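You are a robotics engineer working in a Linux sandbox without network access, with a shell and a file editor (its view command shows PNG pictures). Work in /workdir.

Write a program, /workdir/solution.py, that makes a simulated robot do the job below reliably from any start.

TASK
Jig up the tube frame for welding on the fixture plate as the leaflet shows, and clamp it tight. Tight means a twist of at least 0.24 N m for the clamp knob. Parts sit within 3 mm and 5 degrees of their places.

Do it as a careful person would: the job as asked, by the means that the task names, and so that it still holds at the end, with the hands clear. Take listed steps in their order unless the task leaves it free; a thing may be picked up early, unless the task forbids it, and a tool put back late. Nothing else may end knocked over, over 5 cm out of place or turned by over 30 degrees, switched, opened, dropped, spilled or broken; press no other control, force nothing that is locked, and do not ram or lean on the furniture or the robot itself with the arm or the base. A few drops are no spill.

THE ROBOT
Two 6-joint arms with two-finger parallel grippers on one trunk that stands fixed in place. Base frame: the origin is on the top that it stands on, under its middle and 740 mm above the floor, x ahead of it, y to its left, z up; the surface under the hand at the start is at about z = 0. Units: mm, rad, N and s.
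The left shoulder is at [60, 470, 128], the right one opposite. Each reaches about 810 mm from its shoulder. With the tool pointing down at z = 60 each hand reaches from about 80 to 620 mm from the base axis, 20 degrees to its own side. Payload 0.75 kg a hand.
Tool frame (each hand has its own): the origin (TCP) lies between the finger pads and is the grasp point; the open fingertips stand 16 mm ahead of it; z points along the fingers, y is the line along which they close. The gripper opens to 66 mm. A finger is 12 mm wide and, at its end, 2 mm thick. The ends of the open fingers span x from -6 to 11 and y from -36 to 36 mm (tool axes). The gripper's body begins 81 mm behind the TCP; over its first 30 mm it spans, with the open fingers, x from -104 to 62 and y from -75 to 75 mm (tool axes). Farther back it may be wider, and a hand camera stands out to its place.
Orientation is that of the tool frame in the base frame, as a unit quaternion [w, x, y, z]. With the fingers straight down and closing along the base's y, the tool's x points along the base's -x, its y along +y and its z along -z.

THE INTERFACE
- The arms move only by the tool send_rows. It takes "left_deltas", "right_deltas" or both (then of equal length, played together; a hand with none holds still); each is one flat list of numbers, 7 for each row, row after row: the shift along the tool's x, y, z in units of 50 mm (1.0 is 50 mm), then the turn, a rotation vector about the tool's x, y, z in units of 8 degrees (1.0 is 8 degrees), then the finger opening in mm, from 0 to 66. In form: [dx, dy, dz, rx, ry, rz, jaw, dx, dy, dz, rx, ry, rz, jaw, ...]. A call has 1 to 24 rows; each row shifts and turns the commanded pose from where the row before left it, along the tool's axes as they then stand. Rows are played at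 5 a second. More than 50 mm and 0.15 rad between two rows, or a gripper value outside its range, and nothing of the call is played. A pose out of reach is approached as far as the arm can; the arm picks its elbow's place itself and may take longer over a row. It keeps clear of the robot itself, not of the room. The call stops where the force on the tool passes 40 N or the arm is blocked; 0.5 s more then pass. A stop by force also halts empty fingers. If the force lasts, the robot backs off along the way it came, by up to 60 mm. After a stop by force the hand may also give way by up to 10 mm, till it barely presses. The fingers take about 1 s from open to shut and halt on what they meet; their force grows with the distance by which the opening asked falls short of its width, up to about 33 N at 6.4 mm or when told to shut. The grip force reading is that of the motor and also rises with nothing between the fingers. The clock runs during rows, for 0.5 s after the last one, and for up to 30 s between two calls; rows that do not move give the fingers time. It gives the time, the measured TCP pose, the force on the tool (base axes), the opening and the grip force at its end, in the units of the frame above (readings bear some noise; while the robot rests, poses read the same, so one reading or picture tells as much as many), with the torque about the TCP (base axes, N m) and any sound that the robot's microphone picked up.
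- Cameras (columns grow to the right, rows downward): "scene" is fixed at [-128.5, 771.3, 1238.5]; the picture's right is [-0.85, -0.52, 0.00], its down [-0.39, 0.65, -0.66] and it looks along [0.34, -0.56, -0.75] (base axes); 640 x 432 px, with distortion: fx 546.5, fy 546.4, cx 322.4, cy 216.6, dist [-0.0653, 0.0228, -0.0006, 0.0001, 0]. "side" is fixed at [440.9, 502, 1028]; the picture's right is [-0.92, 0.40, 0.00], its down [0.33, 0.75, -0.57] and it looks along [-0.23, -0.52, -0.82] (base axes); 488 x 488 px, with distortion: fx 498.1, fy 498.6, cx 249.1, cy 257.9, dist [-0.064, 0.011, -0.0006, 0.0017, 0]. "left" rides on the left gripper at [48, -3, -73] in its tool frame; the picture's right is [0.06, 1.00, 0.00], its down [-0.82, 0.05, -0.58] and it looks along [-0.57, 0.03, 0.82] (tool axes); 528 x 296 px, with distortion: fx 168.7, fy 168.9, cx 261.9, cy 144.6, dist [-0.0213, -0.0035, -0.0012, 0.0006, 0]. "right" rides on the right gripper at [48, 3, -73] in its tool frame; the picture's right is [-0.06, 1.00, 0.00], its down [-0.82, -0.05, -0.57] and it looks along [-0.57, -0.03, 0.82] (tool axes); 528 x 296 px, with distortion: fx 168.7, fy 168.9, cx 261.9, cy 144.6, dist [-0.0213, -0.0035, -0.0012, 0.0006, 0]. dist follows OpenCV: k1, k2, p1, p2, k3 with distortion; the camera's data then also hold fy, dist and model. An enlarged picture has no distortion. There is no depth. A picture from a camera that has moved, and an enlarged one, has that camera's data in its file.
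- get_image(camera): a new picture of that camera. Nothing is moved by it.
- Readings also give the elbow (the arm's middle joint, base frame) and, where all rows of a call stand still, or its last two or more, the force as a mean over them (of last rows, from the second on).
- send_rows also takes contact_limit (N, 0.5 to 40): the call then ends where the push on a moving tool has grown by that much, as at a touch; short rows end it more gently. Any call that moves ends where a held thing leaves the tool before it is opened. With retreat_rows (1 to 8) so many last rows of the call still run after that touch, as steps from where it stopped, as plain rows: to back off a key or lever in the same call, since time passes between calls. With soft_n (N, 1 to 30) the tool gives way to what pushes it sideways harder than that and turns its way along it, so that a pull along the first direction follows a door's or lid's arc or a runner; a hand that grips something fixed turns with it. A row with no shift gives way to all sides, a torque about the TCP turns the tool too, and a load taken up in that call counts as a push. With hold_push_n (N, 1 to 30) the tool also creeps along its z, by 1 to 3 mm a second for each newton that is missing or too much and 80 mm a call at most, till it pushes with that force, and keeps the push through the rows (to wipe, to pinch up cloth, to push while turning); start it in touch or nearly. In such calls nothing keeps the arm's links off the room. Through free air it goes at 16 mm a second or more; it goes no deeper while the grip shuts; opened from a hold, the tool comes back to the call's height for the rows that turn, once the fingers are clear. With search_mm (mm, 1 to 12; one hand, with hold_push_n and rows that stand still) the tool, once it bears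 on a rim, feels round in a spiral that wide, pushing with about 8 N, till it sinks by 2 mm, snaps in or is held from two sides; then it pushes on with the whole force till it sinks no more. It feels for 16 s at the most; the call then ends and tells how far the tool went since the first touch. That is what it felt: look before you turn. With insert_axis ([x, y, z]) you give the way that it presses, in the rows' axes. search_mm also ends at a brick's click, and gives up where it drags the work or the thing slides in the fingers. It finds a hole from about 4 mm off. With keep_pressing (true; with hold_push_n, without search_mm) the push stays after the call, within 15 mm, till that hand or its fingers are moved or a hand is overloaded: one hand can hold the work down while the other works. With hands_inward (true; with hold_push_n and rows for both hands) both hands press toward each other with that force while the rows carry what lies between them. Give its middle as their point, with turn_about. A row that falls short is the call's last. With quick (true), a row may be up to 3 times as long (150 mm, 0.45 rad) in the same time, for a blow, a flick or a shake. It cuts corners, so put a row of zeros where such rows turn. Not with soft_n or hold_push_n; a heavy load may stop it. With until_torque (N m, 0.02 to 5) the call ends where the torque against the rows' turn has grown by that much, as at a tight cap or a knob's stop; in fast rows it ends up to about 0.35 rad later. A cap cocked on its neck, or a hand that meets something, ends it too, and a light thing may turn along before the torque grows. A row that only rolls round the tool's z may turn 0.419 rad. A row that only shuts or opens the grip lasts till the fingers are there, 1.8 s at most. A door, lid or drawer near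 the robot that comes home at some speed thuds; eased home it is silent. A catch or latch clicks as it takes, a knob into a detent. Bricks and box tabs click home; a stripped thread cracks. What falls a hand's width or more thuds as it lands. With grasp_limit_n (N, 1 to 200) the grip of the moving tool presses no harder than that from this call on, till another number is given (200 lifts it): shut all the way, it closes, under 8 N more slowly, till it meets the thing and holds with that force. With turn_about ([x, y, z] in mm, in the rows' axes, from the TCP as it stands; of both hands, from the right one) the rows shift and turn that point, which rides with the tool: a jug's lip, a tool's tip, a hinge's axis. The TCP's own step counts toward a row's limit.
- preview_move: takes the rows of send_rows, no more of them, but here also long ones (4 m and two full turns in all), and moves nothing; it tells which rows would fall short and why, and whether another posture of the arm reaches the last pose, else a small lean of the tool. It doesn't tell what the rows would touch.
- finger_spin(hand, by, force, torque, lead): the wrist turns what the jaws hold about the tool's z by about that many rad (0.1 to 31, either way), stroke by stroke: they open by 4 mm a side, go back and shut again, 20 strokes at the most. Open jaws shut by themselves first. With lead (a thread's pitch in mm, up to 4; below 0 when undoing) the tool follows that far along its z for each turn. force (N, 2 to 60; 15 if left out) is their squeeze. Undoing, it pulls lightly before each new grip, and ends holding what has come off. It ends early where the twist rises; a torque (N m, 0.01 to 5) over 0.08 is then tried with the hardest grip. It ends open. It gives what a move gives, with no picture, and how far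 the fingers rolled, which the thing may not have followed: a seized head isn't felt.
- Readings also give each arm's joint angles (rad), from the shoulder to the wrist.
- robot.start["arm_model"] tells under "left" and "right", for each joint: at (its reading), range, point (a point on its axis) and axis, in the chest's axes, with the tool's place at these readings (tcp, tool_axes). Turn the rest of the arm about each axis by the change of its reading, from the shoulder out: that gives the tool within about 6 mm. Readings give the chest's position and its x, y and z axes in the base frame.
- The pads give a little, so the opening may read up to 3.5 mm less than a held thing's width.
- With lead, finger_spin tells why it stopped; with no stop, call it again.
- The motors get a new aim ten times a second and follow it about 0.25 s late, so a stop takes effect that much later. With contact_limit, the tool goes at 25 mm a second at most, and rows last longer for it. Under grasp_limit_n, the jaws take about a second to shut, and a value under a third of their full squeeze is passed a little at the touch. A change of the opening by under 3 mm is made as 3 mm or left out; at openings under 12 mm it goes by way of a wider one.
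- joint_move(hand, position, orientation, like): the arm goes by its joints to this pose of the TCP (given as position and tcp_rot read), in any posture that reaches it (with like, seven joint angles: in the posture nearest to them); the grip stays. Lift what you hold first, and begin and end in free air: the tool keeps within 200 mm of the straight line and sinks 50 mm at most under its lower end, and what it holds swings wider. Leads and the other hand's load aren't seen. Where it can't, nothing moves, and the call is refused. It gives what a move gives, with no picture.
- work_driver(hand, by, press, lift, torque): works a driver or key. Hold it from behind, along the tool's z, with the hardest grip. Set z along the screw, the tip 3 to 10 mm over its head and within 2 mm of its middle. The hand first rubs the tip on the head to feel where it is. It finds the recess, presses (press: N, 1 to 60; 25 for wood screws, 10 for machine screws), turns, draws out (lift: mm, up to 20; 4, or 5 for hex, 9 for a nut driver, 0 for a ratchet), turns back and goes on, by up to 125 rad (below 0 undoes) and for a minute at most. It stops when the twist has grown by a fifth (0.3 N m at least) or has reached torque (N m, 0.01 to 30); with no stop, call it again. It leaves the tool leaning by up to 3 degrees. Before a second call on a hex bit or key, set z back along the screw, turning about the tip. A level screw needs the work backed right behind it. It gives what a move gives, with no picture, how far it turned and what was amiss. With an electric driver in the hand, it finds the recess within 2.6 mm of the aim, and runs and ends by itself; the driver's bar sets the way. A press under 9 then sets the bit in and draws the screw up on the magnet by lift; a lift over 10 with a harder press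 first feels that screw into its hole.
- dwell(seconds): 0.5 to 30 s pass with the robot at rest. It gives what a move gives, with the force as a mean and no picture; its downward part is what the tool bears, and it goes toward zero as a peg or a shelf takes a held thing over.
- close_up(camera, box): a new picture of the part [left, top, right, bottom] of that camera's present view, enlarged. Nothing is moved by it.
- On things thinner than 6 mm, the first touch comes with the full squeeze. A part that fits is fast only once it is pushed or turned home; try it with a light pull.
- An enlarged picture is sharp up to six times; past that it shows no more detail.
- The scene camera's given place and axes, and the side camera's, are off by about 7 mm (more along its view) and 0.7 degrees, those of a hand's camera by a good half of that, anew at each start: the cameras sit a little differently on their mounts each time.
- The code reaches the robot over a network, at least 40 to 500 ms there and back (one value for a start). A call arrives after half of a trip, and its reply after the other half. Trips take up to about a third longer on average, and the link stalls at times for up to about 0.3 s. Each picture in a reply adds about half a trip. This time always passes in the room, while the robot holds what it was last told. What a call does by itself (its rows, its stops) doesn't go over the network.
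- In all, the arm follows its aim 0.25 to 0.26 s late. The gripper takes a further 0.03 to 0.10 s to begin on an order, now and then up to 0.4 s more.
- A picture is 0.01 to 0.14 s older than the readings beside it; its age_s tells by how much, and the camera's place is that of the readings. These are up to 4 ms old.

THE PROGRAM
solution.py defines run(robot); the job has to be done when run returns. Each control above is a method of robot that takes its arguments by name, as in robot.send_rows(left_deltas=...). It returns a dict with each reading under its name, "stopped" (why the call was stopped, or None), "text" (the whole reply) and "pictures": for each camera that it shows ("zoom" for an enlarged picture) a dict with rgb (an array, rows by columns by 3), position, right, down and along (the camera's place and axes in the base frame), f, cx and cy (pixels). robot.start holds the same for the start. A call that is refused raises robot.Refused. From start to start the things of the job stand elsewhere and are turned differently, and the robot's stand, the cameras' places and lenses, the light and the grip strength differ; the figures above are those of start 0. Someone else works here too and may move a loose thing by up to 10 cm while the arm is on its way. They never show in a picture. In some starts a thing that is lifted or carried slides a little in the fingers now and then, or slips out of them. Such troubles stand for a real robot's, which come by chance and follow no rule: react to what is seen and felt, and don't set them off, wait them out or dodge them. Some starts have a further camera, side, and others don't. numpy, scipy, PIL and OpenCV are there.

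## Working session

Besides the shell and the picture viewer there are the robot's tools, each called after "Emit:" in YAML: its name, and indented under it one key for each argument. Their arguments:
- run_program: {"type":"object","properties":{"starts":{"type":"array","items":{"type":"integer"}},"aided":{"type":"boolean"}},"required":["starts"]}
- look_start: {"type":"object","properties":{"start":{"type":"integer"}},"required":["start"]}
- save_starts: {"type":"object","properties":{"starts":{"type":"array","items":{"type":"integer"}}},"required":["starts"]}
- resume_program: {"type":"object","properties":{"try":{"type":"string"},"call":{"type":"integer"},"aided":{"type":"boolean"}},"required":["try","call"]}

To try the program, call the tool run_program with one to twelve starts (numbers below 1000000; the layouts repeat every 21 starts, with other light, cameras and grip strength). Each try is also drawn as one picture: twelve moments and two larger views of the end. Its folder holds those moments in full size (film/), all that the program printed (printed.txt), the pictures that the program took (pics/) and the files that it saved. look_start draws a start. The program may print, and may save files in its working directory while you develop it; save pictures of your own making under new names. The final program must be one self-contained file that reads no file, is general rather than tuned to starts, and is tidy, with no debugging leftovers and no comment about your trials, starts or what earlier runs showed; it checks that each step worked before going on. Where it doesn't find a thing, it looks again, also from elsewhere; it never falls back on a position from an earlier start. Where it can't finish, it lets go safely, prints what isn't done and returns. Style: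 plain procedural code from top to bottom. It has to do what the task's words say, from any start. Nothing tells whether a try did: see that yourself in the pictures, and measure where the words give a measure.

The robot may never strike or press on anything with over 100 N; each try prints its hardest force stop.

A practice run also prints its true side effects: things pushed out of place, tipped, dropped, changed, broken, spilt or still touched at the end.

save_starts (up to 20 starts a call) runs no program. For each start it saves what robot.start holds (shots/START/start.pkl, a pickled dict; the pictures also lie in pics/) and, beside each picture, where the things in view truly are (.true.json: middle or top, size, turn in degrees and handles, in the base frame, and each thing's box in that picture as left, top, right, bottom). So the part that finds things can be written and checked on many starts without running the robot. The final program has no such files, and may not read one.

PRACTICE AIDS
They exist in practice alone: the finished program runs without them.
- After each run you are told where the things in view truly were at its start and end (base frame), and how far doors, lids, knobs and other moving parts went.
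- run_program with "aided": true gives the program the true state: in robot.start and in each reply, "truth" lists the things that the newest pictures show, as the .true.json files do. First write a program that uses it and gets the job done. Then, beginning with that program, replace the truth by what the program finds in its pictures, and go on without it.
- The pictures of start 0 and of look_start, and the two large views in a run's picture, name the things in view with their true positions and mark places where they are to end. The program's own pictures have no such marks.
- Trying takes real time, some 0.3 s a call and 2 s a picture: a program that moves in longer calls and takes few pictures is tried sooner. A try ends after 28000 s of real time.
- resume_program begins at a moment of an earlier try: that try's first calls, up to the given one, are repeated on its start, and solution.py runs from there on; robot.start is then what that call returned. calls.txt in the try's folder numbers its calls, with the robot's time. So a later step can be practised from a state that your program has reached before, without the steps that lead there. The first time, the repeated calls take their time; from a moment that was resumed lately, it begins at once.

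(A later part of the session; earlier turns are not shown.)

```bash
cd /workdir && sed -n 420,600p src/f_hand.py; cat src/g_job.py
```

```text
    view = look(arm, (80, 0, 448, 206))
    others = job.placed + job.loose + [part]
    fit = fit_pose([view], "plate", job.plate.pose, np.array([1, 1, 0.7, 0.15, 0.15, 0.2]), others, (2, 1.5, 1, 0.7, 0.5))
    DEBUG("trim", "plate", fit, [view], d6(inverse(job.plate.pose) @ fit.pose))
    if fit.count > 25 and fit.share > 0.6:
        arm.trim = job.plate.pose @ inverse(fit.pose) @ arm.trim


def off_seat(arm, goal):
    """How far the ends of the held part's underside are from their places, in the goal's frame."""
    kind = arm.held.kind
    ends = np.array([(side * SIZES[kind][0] * (kind not in ROUND), 0, -HEIGHTS[kind]) for side in (-1, 1)])
    return carry(inverse(goal) @ held_pose(arm), ends) - ends


def bring(arm, goal, **options):
    """Bring the held part to a pose. Gives how far it stays above that."""
    move(arm, goal @ inverse(arm.grip), rest=2, **options)
    DEBUG("bring", arm.held.kind, off_seat(arm, goal).ravel(), arm.push)
    return miss(where(arm), goal @ inverse(arm.grip))[2]


def wiggle(arm, goal):
    """Stir the held part under a light push. Gives how far it then stays above a pose."""
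    middle = arm.aim
    pivot = shift(*held_pose(arm)[:3, 3])
    twist = 0 if arm.held.kind in ROUND else 0.6
    play(arm, [shift(radius * np.cos(k * np.pi / 3), radius * np.sin(k * np.pi / 3))
               @ pivot @ turn(z=twist * np.sin(k * np.pi / 2)) @ inverse(pivot) @ middle
               for radius in (2, 3.5) for k in range(6)] + [middle] * 2)
    DEBUG("wiggle", arm.held.kind, off_seat(arm, goal).ravel(), arm.push)
    return miss(where(arm), goal @ inverse(arm.grip))[2]


def way_in(job, step, goal):
    """The poses through which a part goes to its seat, from the last one in free air on."""
    end = shift(SIZES[step.kind][0], 0, -HEIGHTS[step.kind])
    poses = [goal @ shift(x, y, z) @ end @ turn(z=skew) @ turn(y=tilt) @ inverse(end) for x, y, z, tilt, skew in step.way]
    if step.kind == "knob":
        poses[:2] = [shift(*miss(strap_at(job, goal).pose, goal)[:2]) @ above for above in poses[:2]]
    return poses


def strap_at(job, place):
    return min((part for part in job.placed if part.kind == "strap"), key=lambda part: np.linalg.norm(miss(part.pose, place)[:2]))


def line_up(job, arm, step, goal):
    """Hold a part over its place and measure it there against the plate, and a knob's strap as well."""
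    bring(arm, shift(z=10) @ way_in(job, step, goal)[0], pace=15)
    trim_to_plate(job, arm, thing(step.kind, held_pose(arm)))
    view = look_at(arm, outline(step.kind, held_pose(arm)), 10)
    fit_grip(arm, view)
    if step.kind == "knob":
        strap = strap_at(job, goal)
        fit = fit_pose([view], "strap", strap.pose, np.array([2, 2, 0.1, 0.01, 0.01, 1]), [thing("knob", held_pose(arm))])
        DEBUG("strap", "knob", fit, [view], d6(inverse(strap.pose) @ fit.pose))
        strap.pose = fit.pose


def goes_in(arm, hover, *stages):
    """Lead the held part through the stages of its way in. Gives whether it got to the last."""
    kind = arm.held.kind
    for again in range(3):
        if again:
            bring(arm, shift(z=12) @ hover, pace=15, learn=False)
        bring(arm, hover, pace=5)
        if np.abs(off_seat(arm, hover)[:, :2] * [0.5 if kind in TUBES else 1, 1]).max() < 1.1:
            break
    doubt = 1.5 if kind in TUBES else 0
    return all(bring(arm, stage, pace=4, learn=False) < room or kind != "knob" and wiggle(arm, stage) < room + doubt
               for stage, room in zip(stages, [2.5] * (len(stages) - 1) + [PUSH + 2]))


def seat(job, arm, step, goal):
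    """Carry the held part to its place on the plate and push it home."""
    travel(job, arm, within_reach(arm, shift(z=28) @ way_in(job, step, goal)[0] @ inverse(arm.grip)))
    for aside in ((0, 0), (0, 0), (0, 0), (0, 1), (0, -1), (1, 0), (-1, 0), (0, 0)):
        try:
            line_up(job, arm, step, goal)
            if goes_in(arm, *[shift(*aside) @ stage for stage in way_in(job, step, goal)]):
                return
        except Trouble:
            if not arm.held:
                raise
            lift_off(arm)
    raise Trouble("the %s does not go into its place" % step.kind)


def lift_off(arm):
    """Draw the hand up out of whatever has stopped it."""
    try:
        move(arm, within_reach(arm, shift(z=HEIGHTS[arm.held.kind] if arm.held else 35) @ where(arm)), pace=10, learn=False)
    finally:
        anchor(arm)


def let_go(job, arm):
    """Take the push off, open the fingers and draw them up."""
    kind, arm.held = arm.held.kind, None
    start, width = where(arm), span(kind, inverse(arm.grip))
    move(arm, start, rest=0)
    play(arm, [arm.aim], jaw=min(room_for_fingers(job, width, start)[1], width + 14))
    move(arm, shift(z=DEPTHS[kind] + 16) @ start, pace=8, rest=0)


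def measure(job, arm, kind, place):
    """Fit a part that is expected at this place on the plate."""
    view = look_at(arm, outline(kind, place), 12)
    others = [other for other in job.placed if np.linalg.norm(miss(other.pose, place)[:3]) > 10] + [socket(kind, place)]
    if kind == "knob":
        moves = [shift(z=z) @ level for level in level_moves(2, 2, range(0, 60, 6)) for z in (-2, -1, 0)]
    else:
        moves = level_moves(15 if kind == "strap" else 6, 6, (-2, -1, 0, 1, 2))
    spread = np.array([2, 2, 0.2 if kind in TUBES else 2, 1, 1, 0.01 if kind == "stop" else 3])
    fit = fit_pose([view], kind, search_shift([view], kind, place, moves, others), spread, others)
    DEBUG("measure", kind, fit, [view], d6(inverse(place) @ fit.pose), carry(inverse(job.plate.pose), fit.pose[:3, 3]))
    return fit


def in_place(kind, place, goal):
    """Whether a measured pose is that of a part in its seat."""
    off = np.abs(carry(inverse(goal), place[:3, 3]))
    level = place[2, 2] > np.cos(np.radians(6)) and abs(place[2, 0]) * SIZES[kind][0] < 3.5
    square = kind in ROUND or abs(wrap(heading(place) - heading(goal), 180)) < 3.5
    return level and square and (off < ([4.5, 2.3, 4.5] if kind in TUBES else 3)).all()


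def sits(job, arm, part, goal, grasp):
    """Look from above a grasp whether a part lies in its place, and keep its measured pose."""
    arm.trim = np.eye(4)
    travel(job, arm, viewpoint(arm, part.kind, goal, grasp), max(arm.jaw, 44))
    trim_to_plate(job, arm, thing(part.kind, goal))
    fit = measure(job, arm, part.kind, goal)
    part.pose = shift(*fit.pose[:2, 3], goal[2, 3]) @ turn(z=heading(fit.pose))
    return fit.share > 0.35 and in_place(part.kind, fit.pose, goal)


# ---------------------------------------------------------------- tightening

KNOB_SEATED = 61.7
TIGHT = 0.42
STROKE = 2.75


def roll(arm, by, step, **options):
    """Turn the wrist alone, by so many rad in steps. Gives whether a rising twist ended it."""
    count = int(np.ceil(abs(by) / step))
    aims = [arm.aim @ turn(z=np.degrees(by * (k + 1) / count)) for k in range(count)]
    return bool(play(arm, aims + aims[-1:] * 3, **options)["stopped"])


def tighten(job, arm, knob):
    """Screw a knob down stroke by stroke, until its collar is on the strap and it takes the full twist."""
    x, y = knob.pose[:2, 3] - arm.points[0][:2]
    tool = hand_pose(knob.pose[:3, 3] + [0, 0, 1.5], np.degrees(np.arctan2(y, x)))
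    travel(job, arm, shift(z=30) @ tool, 50)
    reach_down(arm, tool, 18)
    try:
        for _ in range(14):
            roll(arm, -STROKE - arm.angles[5], 0.41)
            knob.pose = shift(*measure(job, arm, "knob", knob.pose).pose[:3, 3])
            play(arm, [shift(z=np.clip(1.5 - miss(where(arm), knob.pose)[2], -3, 3)) @ arm.aim] * 2)
            play(arm, [arm.aim], jaw=0)
            firm = knob.pose[2, 3] < PLATE_TOP + KNOB_SEATED + 2.5
            if roll(arm, 2 * STROKE - 1, 0.1 if firm else 0.4, until_torque=0.15):
                while arm.twist < TIGHT and arm.angles[5] < STROKE:
                    roll(arm, 0.06 if arm.twist > 0.15 else 0.15, 0.15)
                    DEBUG("twist", "knob", float(arm.angles[5]), "%.2f" % arm.twist, arm.gap)
            tight = arm.twist >= TIGHT
            play(arm, [arm.aim], jaw=50)
            if tight and firm:
                knob.tight = True
                return
        raise Trouble("the knob does not get tight")
    finally:
        play(arm, [arm.aim], jaw=50)
        play(arm, [shift(z=lift) @ arm.aim for lift in (15, 30, 45)])
        roll(arm, -arm.angles[5] or 0.01, 0.41)
        anchor(arm)


# ---------------------------------------------------------------- the job

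PUSH = 2.5
MISHAPS = 12


def straight_down(*heights):
    return [(0, 0, z, 0, 0) for z in heights + (-PUSH,)]


# The ways into the seats. Each row gives the place of the part's leading end along, across and above its seat (mm),
# then the part's tilt and turn about that end (degrees). A tube passes one obstacle at a time and leans on it to
# gain room for the next; a knob first goes through the hole of its strap.
PINNED, LAID_ON, SCREWED = straight_down(16.5, 9, 2), straight_down(2.5), straight_down(37, 31.5, 22, 12, 3)
BETWEEN_FENCES = [(-4, -2, 19, 8, 0), (-4, -2, 10, 8, 0), (-4, -0.3, 10, 8, -1.2), (-4, -0.3, 2, 8, -1.2),
                  (3, 0.5, 2, 8, 0.8), (2.5, 0.5, 1, 0, 0.8), (0, 0, -PUSH, 0, 0)]
AT_FENCE = [(-3, 2.5, 28, 6, 0), (-3, 2.5, 16, 6, 0), (2, 2.5, 16, 6, 0), (1.5, 2.5, 14, 0, 0), (0, 2.5, 6, 0, 0),
            (0, -2.5, 2, 0, 0), (0, -2, -PUSH, 0, 0)]
BETWEEN_STOPS = [(-3, 2.2, 28, 6, 2), (-3, 2.2, 16, 6, 2), (2, 2.2, 16, 6, 2), (1.5, 2.2, 14, 0, 2), (0, 0, 6, 0, 0),
                 (0, 0, -PUSH, 0, 0)]

# The leaflet's steps: each part with the place of its top on the plate, its turn and its way in.
STEPS = [SimpleNamespace(kind=kind, place=shift(x, y, z) @ turn(z=yaw), way=way) for kind, x, y, z, yaw, way in [
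    ("stop", 100, 75, 20, 0, PINNED), ("stop", -100, 75, 20, 0, PINNED), ("stop", -50, 25, 20, 0, PINNED),
    ("stop", 50, -25, 20, 0, PINNED), ("stop", 100, -75, 20, 0, PINNED), ("stop", -100, -75, 20, 0, PINNED),
    ("fence", 0, 125, 13, 0, PINNED), ("fence", 0, -125, 13, 0, PINNED),
    ("long tube", 75, 0, 25, -90, BETWEEN_FENCES), ("long tube", -75, 0, 25, 90, BETWEEN_FENCES),
    ("short tube", 0, -100, 25, 0, AT_FENCE), ("short tube", 0, 0, 25, 0, BETWEEN_STOPS),
    ("short tube", 0, 100, 25, 180, AT_FENCE),
    ("strap", 0, 75, 35, 0, LAID_ON), ("strap", 0, -75, 35, 0, LAID_ON),
    ("knob", 0, 75, 68, 0, SCREWED), ("knob", 0, -75, 68, 0, SCREWED)]]


def rest_places(job, part):
    """Poses in which a part can be laid down, the roomiest first: a stop between the holes of the plate,
    anything else on the bench between the arms."""
    kind, others, places = part.kind, without(job.loose + job.placed, part), []
    if kind == "stop":
        spots = carry(job.plate.pose, list(itertools.product(range(-75, 76, 50), range(-100, 101, 50), [0])))
    else:
        spots, others = list(itertools.product(range(190, 421, 20), range(-20, 141, 10), [0])), others + job.fixed
    rests = [shift(z=HEIGHTS[kind]) @ turn(z=yaw) for yaw in {"stop": [0], "knob": []}.get(kind, [0, 25, -25])]
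    rests += [posed(kind, (0, 0, LYING[kind][1]), yaw, LYING[kind][0]) for yaw in (0, 180, 90, -90) if kind in ROUND]
    for (x, y, z), rest in itertools.product(spots, rests):
        room = room_among(others, carry(shift(x, y) @ rest, part_points(kind)) * [1, 1, 0] + [0, 0, z + 8])
        if room > 4:
            cost = 0.02 * np.hypot(x - 260, 3 * y) + 2 * abs(rest[1, 0]) - min(room, 50 if kind in ROUND else 18)
            places.append((cost, shift(x, y, z) @ rest))
    unlike = []
    for _, place in sorted(places, key=lambda pair: pair[0]):
        if all(np.abs((place - other)[:3] * [99, 99, 99, 1]).max() > 35 for other in unlike):
            unlike.append(place)
    return unlike[:20]


def lay_down(job, arm, place):
    part = arm.held
    travel(job, arm, shift(z=25) @ place @ inverse(arm.grip))
    bring(arm, shift(z=5) @ place, pace=10)
    bring(arm, shift(z=-3) @ place, pace=4, learn=False)
    part.pose = shift(*miss(held_pose(arm), place)[:2]) @ place
    let_go(job, arm)
    job.loose.append(part)
    job.astray = None


def lay_out(job, part, goal):
    """Move a part to a place on the bench from which the right arm can take it to its goal."""
    go_home(job)
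    later = SimpleNamespace(**{**vars(job), "loose": without(job.loose, part)})
    for place in rest_places(job, part):
        for arm in sorted((job.right, job.left), key=lambda arm: abs(arm.points[0][1] - part.pose[1, 3])):
            if plan_grasp(job, arm, part, place) and plan_grasp(later, job.right, thing(part.kind, place), goal):
                return lay_down(job, arm, pick_up(job, arm, part, place))
    job.astray = part
    raise Trouble("there is no way to take the " + part.kind)


def put_aside(job, arm):
    """Lay down what a hand holds: on a free place of the bench, or else on what lies under it."""
    spin = np.degrees(np.arctan2(arm.grip[1, 0], arm.grip[1, 1]))
    for rest, end in itertools.product(rest_places(job, arm.held), (spin, spin + 180)):
        tool = rest @ turn(z=end) @ inverse(arm.grip)
        if comfortable(arm, tool) and room_for_fingers(job, 2 * SIZES[arm.held.kind][1], tool)[0] > 0:
            return lay_down(job, arm, rest @ turn(z=end))
    try:
        play(arm, steps_to(arm.aim, shift(z=-outline(arm.held.kind, held_pose(arm))[:, 2].min()) @ arm.aim, 5), contact_limit=8)
    except Trouble:
        anchor(arm)
    if arm.held:
        arm.held.pose = held_pose(arm)
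        let_go(job, arm)


def free_hands(job):
    """After a mishap, get both hands empty and clear of everything."""
    for arm in (job.right, job.left):
        if not arm.held and arm.jaw < arm.gap - 5:
            play(arm, [arm.aim], jaw=min(OPEN, arm.gap + 10))
        if where(arm)[2, 3] < 140:
            lift_off(arm)
        anchor(arm)
        if arm.held:
            put_aside(job, arm)


def locate(job, kind, goal):
    """The part to use next: one that has gone astray or lies on its side comes before any other."""
    job.astray = job.astray or next((part for part in job.loose if part.kind == kind and not upright(part.pose)), None)
    near = (job.astray.pose if job.astray else goal)[:3, 3]
    return not job.astray and find(job, kind, near) or hunt(job, kind, near)


def ready_to_take(job, part, goal):
    """Whether the right arm can take a part straight to its goal. A tube is gripped true only when it lies on the bench."""
    take_turn(job, job.right)
    return (part.kind not in TUBES or upright(part.pose) and part.pose[2, 3] < 31) and plan_grasp(job, job.right, part, goal)


def fetch(job, part, goal):
    """Get a part into the right hand so that it can be seated. Gives the part and its goal, turned to suit the grip."""
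    if toppled(part):
        set_upright(job, part)
        return part, goal
    for _ in range(3):
        if ready_to_take(job, part, goal):
            break
        lay_out(job, part, goal)
        part = part if upright(part.pose) else locate(job, part.kind, goal)
    return part, pick_up(job, job.right, part, goal)


def put_in_place(job, step):
    """Fetch a part, seat it and see that it sits."""
    arm, kind, goal = job.right, step.kind, job.plate.pose @ step.place
    part = locate(job, kind, goal)
    if in_place(kind, part.pose, goal):
        job.loose = without(job.loose, part)
    else:
        part, end = fetch(job, part, goal)
        seat(job, arm, step, end)
        part.pose, grasp = end, inverse(arm.grip)
        DEBUG("seated", kind, d6(inverse(end) @ held_pose(arm)))
        let_go(job, arm)
        if not sits(job, arm, part, end, grasp):
            raise Trouble("the %s does not sit" % kind)
    part.step, part.tight, job.astray = step, False, None
    job.placed.append(part)


def inspect(job):
    """See that the tubes and straps that lie unclamped on top are still in their places."""
    take_turn(job, job.right)
    kinds = ("strap",) if any(part.kind == "strap" for part in job.placed) else TUBES
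    held_by_knobs = [strap_at(job, part.pose) for part in job.placed if part.kind == "knob"]
    for part in [part for part in job.placed if part.kind in kinds and all(part is not strap for strap in held_by_knobs)]:
        goal = job.plate.pose @ part.step.place
        if not sits(job, job.right, part, goal, grasp_of(part.kind, 0, 0, 180 * (abs(heading(goal)) > 135))):
            job.placed, job.astray = without(job.placed, part), part
            raise Trouble("a %s has shifted" % part.kind)
    job.shaken = False


def set_up(job):
    """Calibrate both arms on the plate and take stock of the bench."""
    move(job.left, HOME["left"])
    job.plate = job.plate or find_plate(job.right)
    job.fixed = [job.plate]
    for arm in (job.right, job.left):
        take_turn(job, arm)
        calibrate(arm, job.plate)
        if arm is job.right:
            arm.wall = find_wall(arm)
        for name, point, yaw in STRIPS[:6]:
            view = name == arm.name and survey(job, arm, point, yaw)
            if view:
                note(job, view, np.array(point), 330)
    job.fixed += rack_under(job.loose)
    job.ready = True


def steps_left(job):
    return [step for step in STEPS if all(part.step is not step for part in job.placed)]


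def slack_knobs(job):
    return [part for part in job.placed if part.kind == "knob" and not part.tight]


def work(job):
    """Do all that is left of the job."""
    free_hands(job)
    if not job.ready:
        set_up(job)
    while steps_left(job) or slack_knobs(job):
        if job.shaken and not job.astray:
            inspect(job)
        if slack_knobs(job):
            tighten(job, job.right, slack_knobs(job)[0])
        else:
            put_in_place(job, steps_left(job)[0])


def finish(job):
    """Work on after each mishap; in the end take the hands away and say what is left undone."""
    for _ in range(MISHAPS):
        try:
            work(job)
            break
        except Trouble as trouble:
            print("Mishap: %s." % trouble)
            ON_TROUBLE(job, trouble)
            job.shaken = job.shaken or bool(job.astray)
            job.failed, job.trying = [] if job.trying is None else job.failed + [job.trying], None
    for _ in range(3):
        try:
            free_hands(job)
            go_home(job)
            break
        except Trouble as trouble:
            print("Mishap while leaving: %s." % trouble)
    undone = ["place a " + step.kind for step in steps_left(job)] + ["tighten a knob" for _ in slack_knobs(job)]
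    print("Not done: %s." % ", ".join(undone) if undone else "The frame is jigged up and clamped.")


def new_job(robot):
    return SimpleNamespace(left=make_arm(robot, "left"), right=make_arm(robot, "right"), plate=None,
                           fixed=[], loose=[], placed=[], astray=None, trying=None, failed=[], shaken=False, ready=False)
```

```bash
cd /workdir && cat src/f_lost.py src/e_spot.py; cat final.py
```

```text
# ---------------------------------------------------------------- looking for a part that may lie in any pose

# The tilt of a round part that lies on its side, and the height of its coloured body's middle then.
LYING = {"stop": (90, 12), "knob": (76, 17.5)}


def evidence(job, view, kind, point, reach, known):
    """How much each ray that passes near a point speaks for a part that is not among the known, laid onto the bench."""
    eye = view.pose[:3, 3]
    half = min(1.5 * (reach + SIZES[kind][0] + 40), 400)
    grain = max(1, half / 150)
    corner = (eye + (point - eye) * eye[2] / (eye[2] - point[2]))[:2] - half
    (top, bare), (_, new), (_, off_plate) = [from_above(view, corner, (2 * half, 2 * half), 0, grain, screens) for screens in (
        known, [other for other in known if other.kind == kind], [job.plate])]
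    like = likeness(top, view.white, kind)
    if kind in TUBES:
        bright, plate = np.log(top[..., 1] + 0.002), bare & ~off_plate
        ground = np.where(plate, bright, np.median(bright[plate]) if plate.any() else 0)
        ground = cv2.resize(ndimage.median_filter(ground[::5, ::5], int(18 / grain)), bright.shape)
        like *= np.where(off_plate, bright > np.median(bright) - 1.3, np.clip(3 * (bright - ground) - 1, 0, 1))
        new = bare = bare & ~ndimage.maximum_filter(cv2.blur(like * bare, (int(70 / grain),) * 2) > 0.7, int(90 / grain))
    layer = (like * new - (1 - like) * (bare + 0.1) * (0.25 if kind == "stop" else 1)).astype(np.float32)
    return SimpleNamespace(eye=eye, corner=corner, grain=grain, layer=cv2.GaussianBlur(layer, (0, 0), 1))


def agreement(maps, kind, guesses):
    """How much of the evidence a part would cover, for guesses at its middle, its turn and its tilt."""
    skin, total = SHAPES[kind].skin, 0
    turns = Rotation.from_euler("ZY", guesses[:, 3:], degrees=True).as_matrix().swapaxes(1, 2)
    points, normals = (skin[:, :3] - middle_of(kind)[:3, 3]) @ turns + guesses[:, None, :3], skin[:, 3:] @ turns
    for seen in maps:
        rays = points - seen.eye
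        stretch = -seen.eye[2] / rays[..., 2]
        areas = np.maximum(0, -(normals * rays).sum(2)) / np.linalg.norm(rays, axis=2) * stretch ** 2
        cells = (seen.eye[:2] + rays[..., :2] * stretch[..., None] - seen.corner) / seen.grain
        total += (areas * sample(seen.layer, cells[..., ::-1])).sum(1)
    return total / len(maps) / (np.linalg.norm(skin[:, 3:], axis=1).sum() / 4)


def middle_of(kind):
    """The middle of a part's coloured body, in the part's frame."""
    return shift(z=-(13 if kind == "knob" else SHOULDERS[kind]) / 2)


def posed(kind, middle, yaw, pitch, roll=0):
    return shift(*middle) @ turn(z=yaw) @ turn(y=pitch) @ turn(x=roll) @ inverse(middle_of(kind))


def rough_pose(job, views, kind, point, reach, known):
    """The middle, turn and tilt of a part that the colours show within reach of a point, or None.
    Random guesses are improved step by step."""
    random, maps = np.random.default_rng(0), [evidence(job, view, kind, point, reach, known) for view in views]
    middles = []
    for seen in maps:
        cells = random.permutation(np.argwhere(seen.layer > 0.5).repeat(10, axis=0))[:9000]
        feet = np.c_[cells * seen.grain + seen.corner, np.zeros(len(cells))]
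        middles += [middle for middle in feet + (seen.eye - feet) * random.uniform(5, 75, (len(feet), 1)) / seen.eye[2]
                    if np.hypot(*(middle - point)[:2]) < reach and on_bench(job, kind, middle)]
    if not middles:
        return None
    middles = random.permutation(middles)[:3000]
    guesses = np.c_[middles, random.uniform(-90, 90, (len(middles), 2)) * [1, kind in ROUND]]
    scores = agreement(maps, kind, guesses)
    guesses, scores = guesses[np.argsort(-scores)[:40]], -np.sort(-scores)[:40]
    for size in np.geomspace(8, 0.5, 120):
        steps = random.normal(0, size, guesses.shape) * (random.random(guesses.shape) < 0.5)
        tried = guesses + steps * np.r_[1, 1, 1, np.full(2, 57 / SIZES[kind][0])]
        tried[:, 2] = np.clip(tried[:, 2], 4, 85)
        gained = agreement(maps, kind, tried)
        guesses[gained > scores], scores = tried[gained > scores], np.maximum(scores, gained)
    return guesses[scores.argmax()] if scores.max() > 0.2 else None


def exact_pose(job, views, kind, guess):
    """The fit of a part's edges near a rough guess; of a round part, every direction is tried."""
    middle, (yaw, pitch) = guess[:3], guess[3:]
    if kind in ROUND:
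        starts = [posed(kind, middle + [0, 0, up], 0, pitch) for pitch in (0, 180) for up in (0, -6, 6, 12)]
        starts += [posed(kind, middle, yaw, pitch) for pitch in (25, 52, LYING[kind][0], 120) for yaw in range(0, 360, 20)]
    else:
        starts = [posed(kind, middle + [0, 0, up], yaw, wrap(tilt, 180), roll) for tilt in (0, pitch) for up in (-4, 0, 4, 8)
                  for roll in {"fence": (0, 90, 180, 270), "strap": (0, 90)}.get(kind, (0,))]
    others = standing_over(job, thing(kind, starts[0]))
    spread = np.array([4, 4, 4, 0.01 if kind in TUBES else 10, 10, 0.01 if kind == "stop" else 5])
    moves = [turn(z=spin) for spin in range(0, 60, 10)] if kind in ROUND else level_moves(8, 2, [0])
    fits = [fit_pose(views, kind, start if kind == "stop" else search_shift(views, kind, start, moves, others), spread, others,
                     (5, 4, 3, 2, 1.2), about=middle_of(kind)) for start in starts]
    fits = [fit_pose(views, kind, fit.pose, spread, others, (3, 2, 1.5, 1, 0.7, 0.6), about=middle_of(kind))
            for fit in sorted(fits, key=lambda fit: -fit.count)[:8]]
    return max(fits, key=lambda fit: fit.count)


def look_round(job, kind, guess):
    """Views from three sides of the place where a part is guessed to be."""
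    point = guess[:3]
    arm, views = job.right if point[1] < 50 else job.left, []
    take_turn(job, arm)
    arm.trim = np.eye(4)
    yaws = [0] * (kind in ROUND) + [wrap(guess[3] + 60, 180) + 30 - back for back in (0, 180)] + [0, 90, -90]
    for yaw, (pitch, aside) in itertools.product(yaws, ((22, 0), (-15, 70), (-15, -70), (5, 90), (5, -90), (0, 0))):
        goal = vantage(arm, carry(shift(*point) @ turn(z=yaw), [0, aside, 0]), yaw, pitch, max(225 - point[2], 170))
        if goal is not None and len(views) < 3 and abs(yaw) < 150 and all(
                np.linalg.norm(miss(goal @ arm.mount, view.pose)[:3]) > 75 for view in views):
            travel(job, arm, goal, OPEN)
            views.append(look_at(arm, point + (SIZES[kind][0] + 50) * circle(1, 0, count=8)[:, :3]))
    return views


def pin_down(job, kind, guess, known):
    """The part that closer looks find near a guess, or None."""
    for _ in range(2):
        views, point = look_round(job, kind, guess), guess[:3]
        guess = rough_pose(job, views, kind, point, 50 + SIZES[kind][0] / 2, known) if len(views) > 1 else None
        if guess is None:
            return None
        if np.linalg.norm(guess[:2] - point[:2]) < 25:
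            break
    fit = exact_pose(job, views, kind, guess)
    place = fit.pose @ middle_of(kind)
    DEBUG("pin", kind, fit, views, place[:3, 3], place[2, :3] * 57, heading(place))
    if kind == "strap" and place[2, 2] < 0:
        place = place @ turn(x=180)
    if upright(place) and abs(place[2, 0]) * SIZES[kind][0] < 3:
        place = shift(*place[:3, 3]) @ turn(z=heading(place))
    return thing(kind, place @ inverse(middle_of(kind))) if fit.share > (0.5 if kind in TUBES else 0.38) and fit.count > 90 else None


def hunt(job, kind, near):
    """Seek a part that may lie anywhere and anyhow, first round the point where it was last."""
    job.loose = [other for other in without(job.loose, job.astray) if other.score > 0 or other.kind != kind]
    job.astray = None
    name, across = ("right", 90) if near[1] < 50 else ("left", -90)
    mistaken = [thing("stop", job.plate.pose @ shift(*bush)) for bush in HOLES[BUSHES]]
    for name, point, yaw in [(name, near[:2], 0), (name, near[:2], across)] + strips_from(near):
        view = survey(job, getattr(job, name), point, yaw)
        for _ in range(3 if view else 0):
            guess = rough_pose(job, [view], kind, np.r_[point, 30], 300, job.loose + job.placed + mistaken)
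            if guess is None:
                break
            part = pin_down(job, kind, guess, job.loose + job.placed)
            if part:
                job.astray = part
                note(job, view, np.array(point), 200, TUBES + ("strap",))
                job.loose.append(part)
                return part
            mistaken.append(thing(kind, posed(kind, guess[:3], *guess[3:])))
    raise Trouble("no %s was found" % kind)


# ---------------------------------------------------------------- spotting the parts

# Half length, half width and the height of the top where each kind of part is laid out.
SIZES = {"stop": (12, 12, 40), "fence": (75, 12, 33), "long tube": (112, 12.5, 25), "short tube": (62, 12.5, 25),
         "strap": (85, 11, 10), "knob": (18, 18, 75)}
TUBES = ("long tube", "short tube")
ROUND = ("stop", "knob")


def likeness(colours, white, kind):
    """How well each pixel has the colour of this kind of thing, from 0 to 1."""
    red, green, blue = np.moveaxis(np.log(colours + 0.002) - white, -1, 0)
    warm, yellow = red - green, green - blue
    if kind == "stop":
        margin = np.minimum(yellow - warm - 0.72, 0.9 - warm)
    elif kind == "knob":
        margin = np.minimum(warm - 0.95 + 0.5 * (colours[..., 0] > 0.93), yellow - 1.2)
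    elif kind == "fence":
        margin = warm - yellow - 0.5
    elif kind == "strap":
        margin = -np.maximum(warm, yellow) - 0.4
    else:
        margin = np.minimum(0.22 + 0.35 * (colours.max(-1) > 0.85) - np.abs(warm), 0.33 - np.abs(yellow))
    return np.clip(0.5 + margin / 0.2, 0, 1)


def template(kind):
    """Points on a part's top, and four groups of points just outside it."""
    length, width, _ = SIZES[kind]
    if kind in ROUND:
        core = np.r_[circle(0.3 * width, 0, count=4), circle(0.72 * width, 0, count=8)]
        return core[:, :3], circle(width + 7, 0, count=24)[:, :3].reshape(4, 6, 3)
    core = np.array([(x, y, 0) for x in np.linspace(5 - length, length - 5, 10) for y in (-5, 5)])
    sides = [[(x, side * (width + 7), 0) for x in np.linspace(8 - length, length - 8, 6)] for side in (-1, 1)]
    ends = [[(side * (length + 8), y, 0) for y in np.linspace(-5, 5, 6)] for side in (-1, 1)]
    return core, np.array(sides + ends)


def spot(view, kind, middle, reach, others, z=None):
    """Scored poses at which a part of this kind may lie, within reach of a point."""
    length, _, laid_out = SIZES[kind]
    z = laid_out if z is None else z
    corner = np.asarray(middle[:2]) - reach - length - 12
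    top, seen = from_above(view, corner, np.full(2, 2 * (reach + length + 12)), z, 2, others)
    like, bright = likeness(top, view.white, kind), np.log(top[..., 1] + 0.002)
    if kind in TUBES and seen.any():
        like *= bright > np.median(bright[seen]) - 1.3
    layers = cv2.GaussianBlur(np.dstack([like * seen, bright * seen, seen]).astype(np.float32), (0, 0), 1.2)
    stride = 1 if kind in ROUND else 2
    stands_out = np.maximum(like - cv2.blur(like, (30, 30)), bright - cv2.blur(bright, (30, 30)))
    cells = stride * np.argwhere(((layers[..., 0] > 0.6) & (stands_out > 0.15))[::stride, ::stride])
    cells = cells[np.linalg.norm(corner + 2 * cells - middle[:2], axis=1) < reach][:30000]
    if not len(cells):
        return []
    core, outside = template(kind)
    yaws = [0] if kind in ROUND else np.arange(-90, 90, 3)
    scores = []
    for yaw in yaws:
        inner, outer = [sample(layers, cells[:, None, ::-1] + carry(turn(z=yaw), points.reshape(-1, 3))[:, 1::-1] / 2)
                        for points in (core, outside)]
        inner, outer = inner.mean(1), outer.reshape(-1, 4, 6, 3)
        colour, shown = inner[:, 0] / (inner[:, 2] + 1e-3), outer[..., 2].mean(2)
        contrast = colour[:, None] - outer[..., 0].mean(2) / (shown + 1e-3)
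        if kind in TUBES and z > PLATE_TOP + 10:
            around = np.where(outer[..., 2] > 0.5, outer[..., 1] / (outer[..., 2] + 1e-3), -9).max(2)
            contrast = np.maximum(contrast, 1.5 * ((inner[:, 1] / (inner[:, 2] + 1e-3))[:, None] - around))
        contrast = np.clip(contrast, 0, 1) * shown + 0.3 * (1 - shown)
        scores.append(colour ** 2 * inner[:, 2] * (0.7 * contrast.mean(1) + 0.3 * contrast.min(1)))
    best, score = np.argmax(scores, axis=0), np.max(scores, axis=0)
    return strongest([thing(kind, shift(*(corner + 2 * cells[k]), z) @ turn(z=yaws[best[k]]), score[k])
                      for k in np.argsort(-score)[:400] if score[k] > 0.3])


def overlap(first, second):
    """Whether two parts, seen from above, take up the same place."""
    points = carry(inverse(second.pose) @ first.pose, template(first.kind)[0])
    return (np.abs(points[:, :2]) < SIZES[second.kind][:2]).all(1).mean() > 0.15


def strongest(things):
    """Of findings that are rivals for one place, the best."""
    kept = []
    for found in sorted(things, key=lambda found: -found.score):
        if not any(alike(found, other) and overlap(found, other) for other in kept):
            kept.append(found)
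    return kept


def without(things, part):
    return [other for other in things if other is not part]


def alike(first, second):
    return first.kind == second.kind or first.kind in TUBES and second.kind in TUBES


def shows_colour(view, part, others):
    """How much of a part's top has its colour in this view, or None where most of the top is hidden."""
    points = carry(part.pose, template(part.kind)[0])
    seen = visible(view, points, others)
    if seen.mean() < 0.6:
        return None
    return likeness(sample(view.image, project(view, points[seen])[None]), view.white, part.kind).mean()


def note(job, view, middle, reach, kinds=tuple(SIZES)):
    """Bring the list of loose parts up to date with what this view shows round a point."""
    screens = job.placed + [job.plate] + [job.astray] * bool(job.astray)
    for part in list(job.loose):
        colour = shows_colour(view, part, screens)
        if colour is not None and np.linalg.norm(part.pose[:2, 3] - view.pose[:2, 3]) < 260 and colour < 0.4:
            job.loose = without(job.loose, part)
    for kind in sorted(kinds, key=lambda kind: -SIZES[kind][2]):
        knobs = [part for part in job.loose if part.kind == "knob" and kind == "stop"]
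        found = spot(view, kind, middle, reach, screens + knobs)
        sure = 0.6 if kind in TUBES else 0.5
        job.loose = strongest(job.loose + [part for part in found if part.score > sure and on_bench(job, kind, part.pose[:3, 3])])


def on_bench(job, kind, point):
    x, y = point[:2]
    clear_of_robot = min(np.hypot(x - arm.points[0][0], y - arm.points[0][1]) for arm in (job.left, job.right)) > 140
    return clear_of_robot and 60 < x < 620 and from_wall(job.right, point) > 0 and y < (330 if kind in TUBES else 200)


def rack_under(parts):
    """The rack as an obstacle, taken to reach a little beyond the parts that stand in it; a list of one or none."""
    feet = [carry(part.pose, block(SIZES[part.kind][0] + 8, 22, 0, 1)) * [1, 1, 0] for part in parts if part.kind in ROUND + ("fence",)]
    middle = np.median([foot.mean(0) for foot in feet], axis=0) if feet else 0
    corners = [foot + [0, 0, z] for foot in feet if np.linalg.norm(foot.mean(0) - middle) < 200 for z in (0, RACK_TOP - 5)]
    return [SimpleNamespace(pose=np.eye(4), solids=[solid_of(np.concatenate(corners))])] if corners else []


def spot_wall(view):
    """The line on the right where the wood of the bench ends and the wall stands, as a pose whose x runs along it; or None."""
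    corner = np.array([240.0, -680.0])
    top, seen = from_above(view, corner, (320, 160), 0, 2)
    yellow = np.minimum(np.log((top[..., 1] + 0.002) / (top[..., 2] + 0.002)) + view.white[2], 0.7)
    rise = ndimage.gaussian_filter(yellow, (4, 1.5), order=(0, 1)) * ndimage.minimum_filter(seen, (17, 11))
    rows = np.flatnonzero(rise.max(1) > 0.03)
    if len(rows) < 20:
        return None
    x, y = (corner + 2 * np.c_[rows, rise[rows].argmax(1)]).T
    slope, offset = least_squares(lambda line: line[0] * (x - 400) + line[1] - y, [0, np.median(y)], loss="cauchy").x
    return shift(400, offset) @ turn(z=np.clip(np.degrees(slope), -2.5, 2.5))


def vantage(arm, point, yaw, pitch, height):
    """The pose from which the camera sees a strip through this point clear of the fingers, or None."""
    lean = np.radians(pitch)
    camera = shift(*point) @ turn(z=yaw) @ shift(-height * np.tan(np.radians(10) - lean), 0, height)
    goal = camera @ hand_pose((0, 0, 0), 0, pitch) @ shift(*-arm.mount[:3, 3])
    clear_of_wall = from_wall(arm, carry(goal, [(0, 0, 0), (0, 0, -100)])).min() > 85
    return goal if clear_of_wall and angles_for(arm, goal) is not None else None


# The strips of the bench, each with the arm that looks at it and the way its camera faces.
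STRIPS = [("right", (470, -170), 0), ("right", (330, -530), 90), ("right", (330, -430), 90), ("right", (290, -10), 90),
          ("left", (300, 70), -90), ("left", (300, 180), -90), ("right", (130, -200), 0),
          ("right", (300, -300), 90), ("right", (300, -150), 90), ("left", (300, 280), -90),
          ("left", (300, 125), -90), ("left", (300, 230), -90), ("left", (400, 120), 0), ("left", (220, 120), 0)]
import glob,re,ast
text=''.join(open(f).read() for f in sorted(glob.glob('src/*.py')))
text=''.join(l for l in text.splitlines(True) if not re.match(r'\s*(DEBUG|ON_TROUBLE)\(',l))
text=open('head.txt').read()+text+'''

def run(robot):
    finish(new_job(robot))
'''
tree=ast.parse(text)
open('solution.py','w').write(text)
names=[n.name for n in tree.body if isinstance(n,ast.FunctionDef)]+[t.id for n in tree.body if isinstance(n,ast.Assign) for t in ast.walk(n.targets[0]) if isinstance(t,ast.Name)]
print('unused',[n for n in names if len(re.findall(r'\b%s\b'%n,text))<2],'twice',{n for n in names if names.count(n)>1})
print(len(text.splitlines()),'lines; longer than 130:',[i+1 for i,l in enumerate(text.splitlines()) if len(l)>130])
```

```bash
cd /workdir && cat src/d_calib.py; cat dev_common.py exp6.py exp7.py; cat an50.py
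```

```text
# ---------------------------------------------------------------- finding the plate and calibrating the arms

BENCH_CORNER, BENCH_SIZE = np.array([40.0, -640.0]), np.array([560.0, 940.0])


def spot_plate(view):
    """The plate's pose from its grid of holes, or None unless all four sides of the grid are seen."""
    top, seen = from_above(view, BENCH_CORNER, BENCH_SIZE, PLATE_TOP, 2)
    grey = np.log(top + 0.004).mean(2)
    dark = seen * (ndimage.gaussian_filter(grey, 6) - ndimage.gaussian_filter(grey, 2))
    near = ndimage.gaussian_filter(ndimage.maximum_filter(np.clip(dark, 0.1, 0.4), 5), 1.5)
    best_score = 0
    for yaw, scale in itertools.product(range(-45, 46, 3), (0.92, 0.96, 1, 1.04, 1.08)):
        offsets = np.round(carry(turn(z=yaw), HOLES[~BUSHES])[:, :2] * scale / 2).astype(int)
        score = sum(np.roll(near, -offset, (0, 1)) for offset in offsets)[50:-50, 60:-60]
        if score.max() > best_score:
            middle = np.add(np.unravel_index(score.argmax(), score.shape), (50, 60))
            best_score, cells = score.max(), middle + offsets
            guess = shift(*(BENCH_CORNER + 2 * middle), PLATE_TOP) @ turn(z=yaw)
    holes, spots = [], []
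    for hole, cell in zip(HOLES[~BUSHES], cells):
        patch = dark[max(cell[0] - 6, 0):cell[0] + 7, max(cell[1] - 6, 0):cell[1] + 7]
        if patch.shape == (13, 13) and patch[1:-1, 1:-1].max() >= max(patch.max(), 0.2):
            holes.append(hole)
            spots.append([*(BENCH_CORNER + 2 * (cell - 6 + np.unravel_index(patch.argmax(), patch.shape))), PLATE_TOP])
    if len(holes) < 16:
        return None
    holes, pixels = np.array(holes), project(view, spots)
    fit = least_squares(lambda six: (project(view, carry(guess @ nudge(six), holes)) - pixels).ravel(),
                        np.zeros(6), loss="cauchy", x_scale=[1, 1, 1, 0.003, 0.003, 0.003])
    holes = holes[np.hypot(*fit.fun.reshape(-1, 2).T) < 2]
    sides = [(holes[:, axis] == end).sum() for axis, end in ((0, -100), (0, 100), (1, -125), (1, 125))]
    return guess @ nudge(fit.x) if min(sides) >= 2 else None


def search_shift(views, kind, start, moves, others):
    """Of the given small moves of a thing, the pose whose edges lie best on those of the views."""
    scores = np.zeros(len(moves))
    for view in views:
        edges = edges_in_view(view, kind, start, others)
        edges = edges[::1 + len(edges) // 200]
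        soft = cv2.GaussianBlur(view.image, (0, 0), 1.3)
        level = np.linalg.norm(cv2.GaussianBlur(view.image, (0, 0), 2.5), axis=2, keepdims=True) + 0.015
        slope_y, slope_x = [slope / level for slope in np.gradient(soft, axis=(0, 1))]
        if len(edges):
            places = inverse(view.pose) @ start @ np.array(moves)
            pixels, ahead = [to_pixels(view, points @ places[:, :3, :3].transpose(0, 2, 1) + places[:, None, :3, 3])
                             for points in (edges[:, :3], edges[:, :3] + 0.1 * edges[:, 3:])]
            along = (ahead - pixels) / (np.linalg.norm(ahead - pixels, axis=2, keepdims=True) + 1e-9)
            across = sample(slope_x, pixels) * along[..., 1:] - sample(slope_y, pixels) * along[..., :1]
            scores += (np.tanh(np.linalg.norm(across, axis=2) / 0.12) * in_frame(view, pixels, 1)).sum(1)
    return start @ moves[scores.argmax()]


def sight_plate(arm, plate, view, start, others=(), doubt=0.0):
    """Fit the plate in a view and keep what that tells about the arm. Gives whether it was seen."""
    if doubt:
        steps = np.arange(-doubt, doubt + 0.1, 1.5)
        start = search_shift([view], "plate", start, [shift(x, y) for x in steps for y in steps], others)
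    reaches = (4, 3, 2, 1.5, 1, 0.7) if doubt else (1.5, 1, 0.7)
    fit = fit_pose([view], "plate", start, np.array([3, 3, 3, 1, 1, 1]) * (3 if doubt else 0.5), others, reaches)
    if fit.count < 40 or fit.share < 0.6:
        return False
    floor = np.diag(np.r_[np.full(3, 0.12), np.radians([0.03] * 3)] ** 2)
    doubts = np.linalg.inv(fit.information + np.eye(6) * 1e-4) + floor
    arm.sightings.append((view.angles, view.read, inverse(view.pose) @ fit.pose, np.linalg.cholesky(np.linalg.inv(doubts)).T))
    between_holes = carry(fit.pose, list(itertools.product(range(-75, 76, 50), range(-100, 101, 50), [0])))
    pixels = project(view, between_holes[visible(view, between_holes, others)])
    greys = np.log(sample(cv2.blur(view.image, (5, 5)), pixels[None])[0] + 0.002)
    arm.greys = np.r_[arm.greys, greys - greys[:, 1:2]]
    recalibrate(arm, plate)
    return True


def recalibrate(arm, plate):
    """Find the joint offsets, sag, camera mount and stand that explain all sightings of the plate."""
    def errors(known):
        rows = [weight @ six_of(inverse(true_tool(arm, angles, known) @ read @ nudge(known[MOUNT]) @ seen) @ plate.pose)
                for angles, read, seen, weight in arm.sightings]
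        return np.concatenate(rows + [known / CALIBRATION_SPREAD])

    arm.calibration = least_squares(errors, arm.calibration, x_scale=CALIBRATION_SPREAD, max_nfev=6).x


# Poses from which each arm sights the plate: the tool's place from the plate's middle, then yaw, pitch and roll.
SIGHTS = {
    "right": [((-45, 0, 130), 0, 0, 0), ((0, 0, 70), 0, 25, 0), ((0, -70, 70), 90, -15, 0), ((70, -70, 70), 90, 20, 0),
              ((-60, 80, 70), -90, 20, 0), ((-60, -60, 70), 0, -25, -20), ((20, 80, 70), 0, 0, 20)],
    "left": [((-20, 170, 150), -90, -15, 0), ((0, 150, 70), -90, -25, 0), ((-50, 150, 70), -20, 0, -20),
             ((30, 170, 70), -140, -10, 15), ((0, 170, 80), -90, 0, 0), ((-70, 140, 70), 10, 10, -25)]}


def find_plate(arm):
    """Look for the plate from above the bench, and from elsewhere if need be."""
    for position in ((220, -215, 280), (160, -200, 280), (280, -200, 260), (220, -130, 250), (220, -300, 280)):
        move(arm, hand_pose(position), rest=2)
        view = look(arm)
        seen = spot_plate(view)
        if seen is not None:
            plate = thing("plate", shift(*seen[:2, 3], PLATE_TOP) @ turn(z=heading(seen)))
            if sight_plate(arm, plate, view, seen, doubt=3):
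                return plate
    raise Trouble("the fixture plate was not found")


def calibrate(arm, plate):
    """Sight the plate from several sides to learn where the arm's tool and camera truly are."""
    for offset, *angles in SIGHTS[arm.name]:
        goal = hand_pose(plate.pose[:3, 3] + offset, *angles)
        if angles_for(arm, goal) is not None:
            move(arm, goal, rest=2)
            if arm.sightings:
                sight_plate(arm, plate, look(arm, (100, 0, 428, 184)), plate.pose, doubt=12)
            else:
                view = look(arm)
                seen = spot_plate(view)
                if seen is not None:
                    sight_plate(arm, plate, view, seen, doubt=3)
    if len(arm.sightings) < 3:
        raise Trouble("the %s arm could not be calibrated on the plate" % arm.name)
    if arm.name == "right":
        x, y, z, yaw = arm.calibration[STAND]
        plate.pose = inverse(nudge([x, y, 0, 0, 0, yaw])) @ plate.pose
        arm.calibration[STAND] = 0, 0, z, 0


import pickle, time
np.set_printoptions(suppress=True, linewidth=200, precision=2)
LOG = []; CALLS = []; TAG = ['']
def d6(T): return six_of(T)*[1,1,1,57.3,57.3,57.3]
KIND={'round stop':'stop','fence bar':'fence','clamp strap':'strap','clamp knob':'knob','long tube':'long tube','short tube':'short tube'}
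def truth_things(T):
    T=T['things'] if isinstance(T,dict) else T
    return [thing(KIND[t['name']],shift(*t['centre'][:2],t['foot_top_z'][1])@turn(z=t['yaw']+(90 if t['name']=='fence bar' else 0))) for t in T if t['name'] in KIND]
def keep(name, view, **k):
    d = dict(vars(view)); d['image'] = np.round(view.image**(1/2.2)*255).astype(np.uint8); d.update(k); d['name'] = name; d['call']=len(CALLS)
    LOG.append(d)
_play, _look = play, look
def play(arm, aims, jaw=None, **o):
    try: r = _play(arm, aims, jaw, **o)
    except Trouble as t:
        DEBUG('TROUBLE', arm.name, str(t)[:90], where(arm)[:3, 3], arm.gap, 'rows %d' % len(aims), np.array(arm.robot.last.get(arm.name+'_force',[0])), np.array(arm.robot.last.get(arm.name+'_moment',[0]))*10, arm.robot.said[arm.robot.said.find("out of reach")-60:][:330] if "out of reach" in arm.robot.said else "".replace('\n',' ')); raise
    CALLS.append(dict(tag=TAG[0], arm=arm.name, aim=aims[-1], n=len(aims), angles=arm.angles, true=where(arm), o=o, lag=arm.lag.copy(), r={k: v for k, v in r.items() if k not in ('pictures', 'truth')}))
    return r
def look(arm, box=None):
    v = _look(arm, box); keep(TAG[0], v, arm=arm.name, tool=where(arm), truth=arm.robot.last.get('truth'), n=arm.robot.n); return v
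EXTRA = {}
class Counting:
    def __init__(s, robot): s.r = robot; s.n = 0; s.start = robot.start; s.Refused = robot.Refused
    def __getattr__(s, name):
        def call(**k):
            s.n += 1
            s.last = getattr(s.r, name)(**k)
            if name=='send_rows': s.said = s.last['text']
            return s.last
        return call
def save_state(job, step):
    robot = job.right.robot
    for a in (job.left, job.right): a.robot = None
    for p in job.placed: p.number=[s is p.step for s in STEPS].index(True)
    pickle.dump((job, robot.n), open('state_%02d.pkl' % step, 'wb'))
    for a in (job.left, job.right): a.robot = robot
    EXTRA.update(plate=job.plate.pose, right=job.right.calibration, left=job.left.calibration)
    DEBUG('STATE', str(step), 'call %d' % robot.n)
def upgrade(job):
    for t in job.loose+job.placed+[job.plate]: t.solids=SHAPES[t.kind].solids
    if not hasattr(job,'fixed'):
        job.fixed=[job.plate]+rack_under(job.loose);job.astray=None;job.shaken=False;job.ready=True
        for k,p in enumerate(job.placed): p.number=k;p.tight=True
    for p in job.placed: p.step=STEPS[p.number]
    if not hasattr(job,'failed'):
        job.failed=[];job.trying=None;job.left.wall=shift(y=-700);job.right.wall=shift(400,job.right.wall)@turn(z=heading(job.plate.pose))
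def load_state(robot, run, step):
    job, robot.n = pickle.load(open('/workdir/runs/%s/state_%02d.pkl' % (run, step), 'rb'))
    for a in (job.left, job.right): a.robot = robot
    upgrade(job)
    EXTRA.update(plate=job.plate.pose, right=job.right.calibration, left=job.left.calibration)
    return job
_put=put_in_place;SAVED=set();UNTIL=[99]
def put_in_place(job,step):
    k=[s is step for s in STEPS].index(True);TAG[0]=step.kind
    if k>=UNTIL[0]: print('until');raise Halt
    if k not in SAVED:
        SAVED.add(k);save_state(job,k)
        if k==0 and len(job.loose)!=17: print(len(job.loose),'found')
    _put(job,step)
def run(robot):
    try:
        experiment(Counting(robot))
    except Halt: pass
    except Exception as e:
        import traceback; print('CRASH', traceback.format_exc()[-120:] if isinstance(e, Trouble) else traceback.format_exc()[-400:])
    finally:
        pickle.dump({'log': LOG, 'extra': robot.start, 'calls': CALLS, 'more': EXTRA}, open('log.pkl', 'wb'))
VERB = {'examine','grasp','grip','trim','lower','wiggle','seated','sits'}
NOTES = []
def DEBUG(tag, kind, *a):
    s = ''
    for x in a:
        if isinstance(x, SimpleNamespace): s += ' sh%.2f n%d' % (x.share, x.count); LOG[-1].setdefault('fits', []).append((kind, x.pose))
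        elif isinstance(x, list): s += ' #%d' % (len(LOG) - 1)
        elif isinstance(x, np.ndarray): s += ' [' + ' '.join('%.1f' % e for e in x) + ']'
        else: s += ' %.1f' % x if isinstance(x, float) else ' %s' % x
    NOTES.append('%d %s %s%s' % (len(CALLS), tag, kind, s))
    open('notes.txt', 'a').write(NOTES[-1] + '\n')

class Halt(BaseException): pass
TR=[50]
def ON_TROUBLE(job, trouble):
    DEBUG('FAIL', TAG[0], str(trouble)[:80], 'call %d' % job.right.robot.n)
    if job.ready: save_state(job, TR[0]);TR[0]+=1
    r = job.right.robot.close_up(camera='scene', box=[200, 70, 540, 300]); v = view_of(r['pictures']['zoom']); keep('scene', v, truth=r.get('truth'))

DROP={'on':None,'rng':np.random.default_rng(1)}
_play2=play
def play(arm, aims, jaw=None, **o):
    if DROP['on'] and arm.held and len(aims)>=7 and np.linalg.norm(aims[-1][:2,3]-aims[0][:2,3])>70 and DROP['on'](arm):
        i=int(DROP['rng'].integers(2,min(8,len(aims)-3)));rows=[]
        for k,aim in enumerate(aims[:i+2][:24]):
            step=six_of(inverse(arm.aim)@aim);arm.aim=aim
            rows+=[*(step[:3]/50),*(np.degrees(step[3:])/8),0 if k<min(i,22) else arm.gap+12]
        take_reading(arm,arm.robot.send_rows(**{arm.name+'_deltas':[float(v) for v in rows]}))
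        DEBUG('DROPPED',arm.held.kind,held_pose(arm)[:3,3])
        return _play2(arm,[arm.aim]*2,0)
    return _play2(arm,aims,jaw,**o)
_on=ON_TROUBLE;SAME={}
def ON_TROUBLE(job, trouble):
    _on(job,trouble);k=len(job.placed);SAME[k]=SAME.get(k,0)+1
    if SAME[k]>=6: print('stuck');raise Halt
def experiment(robot):
    sc=view_of(robot.start['pictures']['scene']);u=project(sc,[(640,-170,0)])[0]
    keep('leaflet',view_of(robot.close_up(camera='scene',box=[int(u[0]-60),int(u[1]-30),int(u[0]+60),int(u[1]+51)])['pictures']['zoom']))
    finish(new_job(robot))
def experiment(robot):
    global MISHAPS
    run,k0,*rest=open('/workdir/resume.txt').read().split()
    job=load_state(robot,run,int(k0))
    if rest: UNTIL[0]=int(rest[0])
    todo={int(k) for k in rest[1].split(',')} if len(rest)>1 else set()
    DROP['rng']=np.random.default_rng(int(rest[2]) if len(rest)>2 else 0)
    MISHAPS=40
    def on(arm):
        k=len(job.placed)
        if k in todo and arm.name=='right': todo.remove(k);return True
        if -k in todo and arm.name=='left': todo.remove(-k);return True
    DROP['on']=on
    finish(job)
from off import *
D,L,job=loadrun('040_start8',51)
g=inverse(job.right.grip);print(g)
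l=grasp_of('fence',-28,40);grasps={'right':g,'left':l}
left, right = [carry(grasps[name], [0, 0, -150]) - grasps[name][:3, 3] for name in ("left", "right")]
up, across = [way / np.linalg.norm(way) for way in (left + right, left - right)]
level = pose(np.array([np.cross(across, up), across, up]), 0)
for yaw in range(-80,81,20):
    place = shift(300, 0, 170) @ turn(z=yaw) @ level
    print(yaw,[(round(facing(place@gg)),angles_for(getattr(job,n),place@gg,-1),comfortable(getattr(job,n),place@gg),comfortable(getattr(job,n),place@gg@shift(z=-70))) for n,gg in grasps.items()])
```

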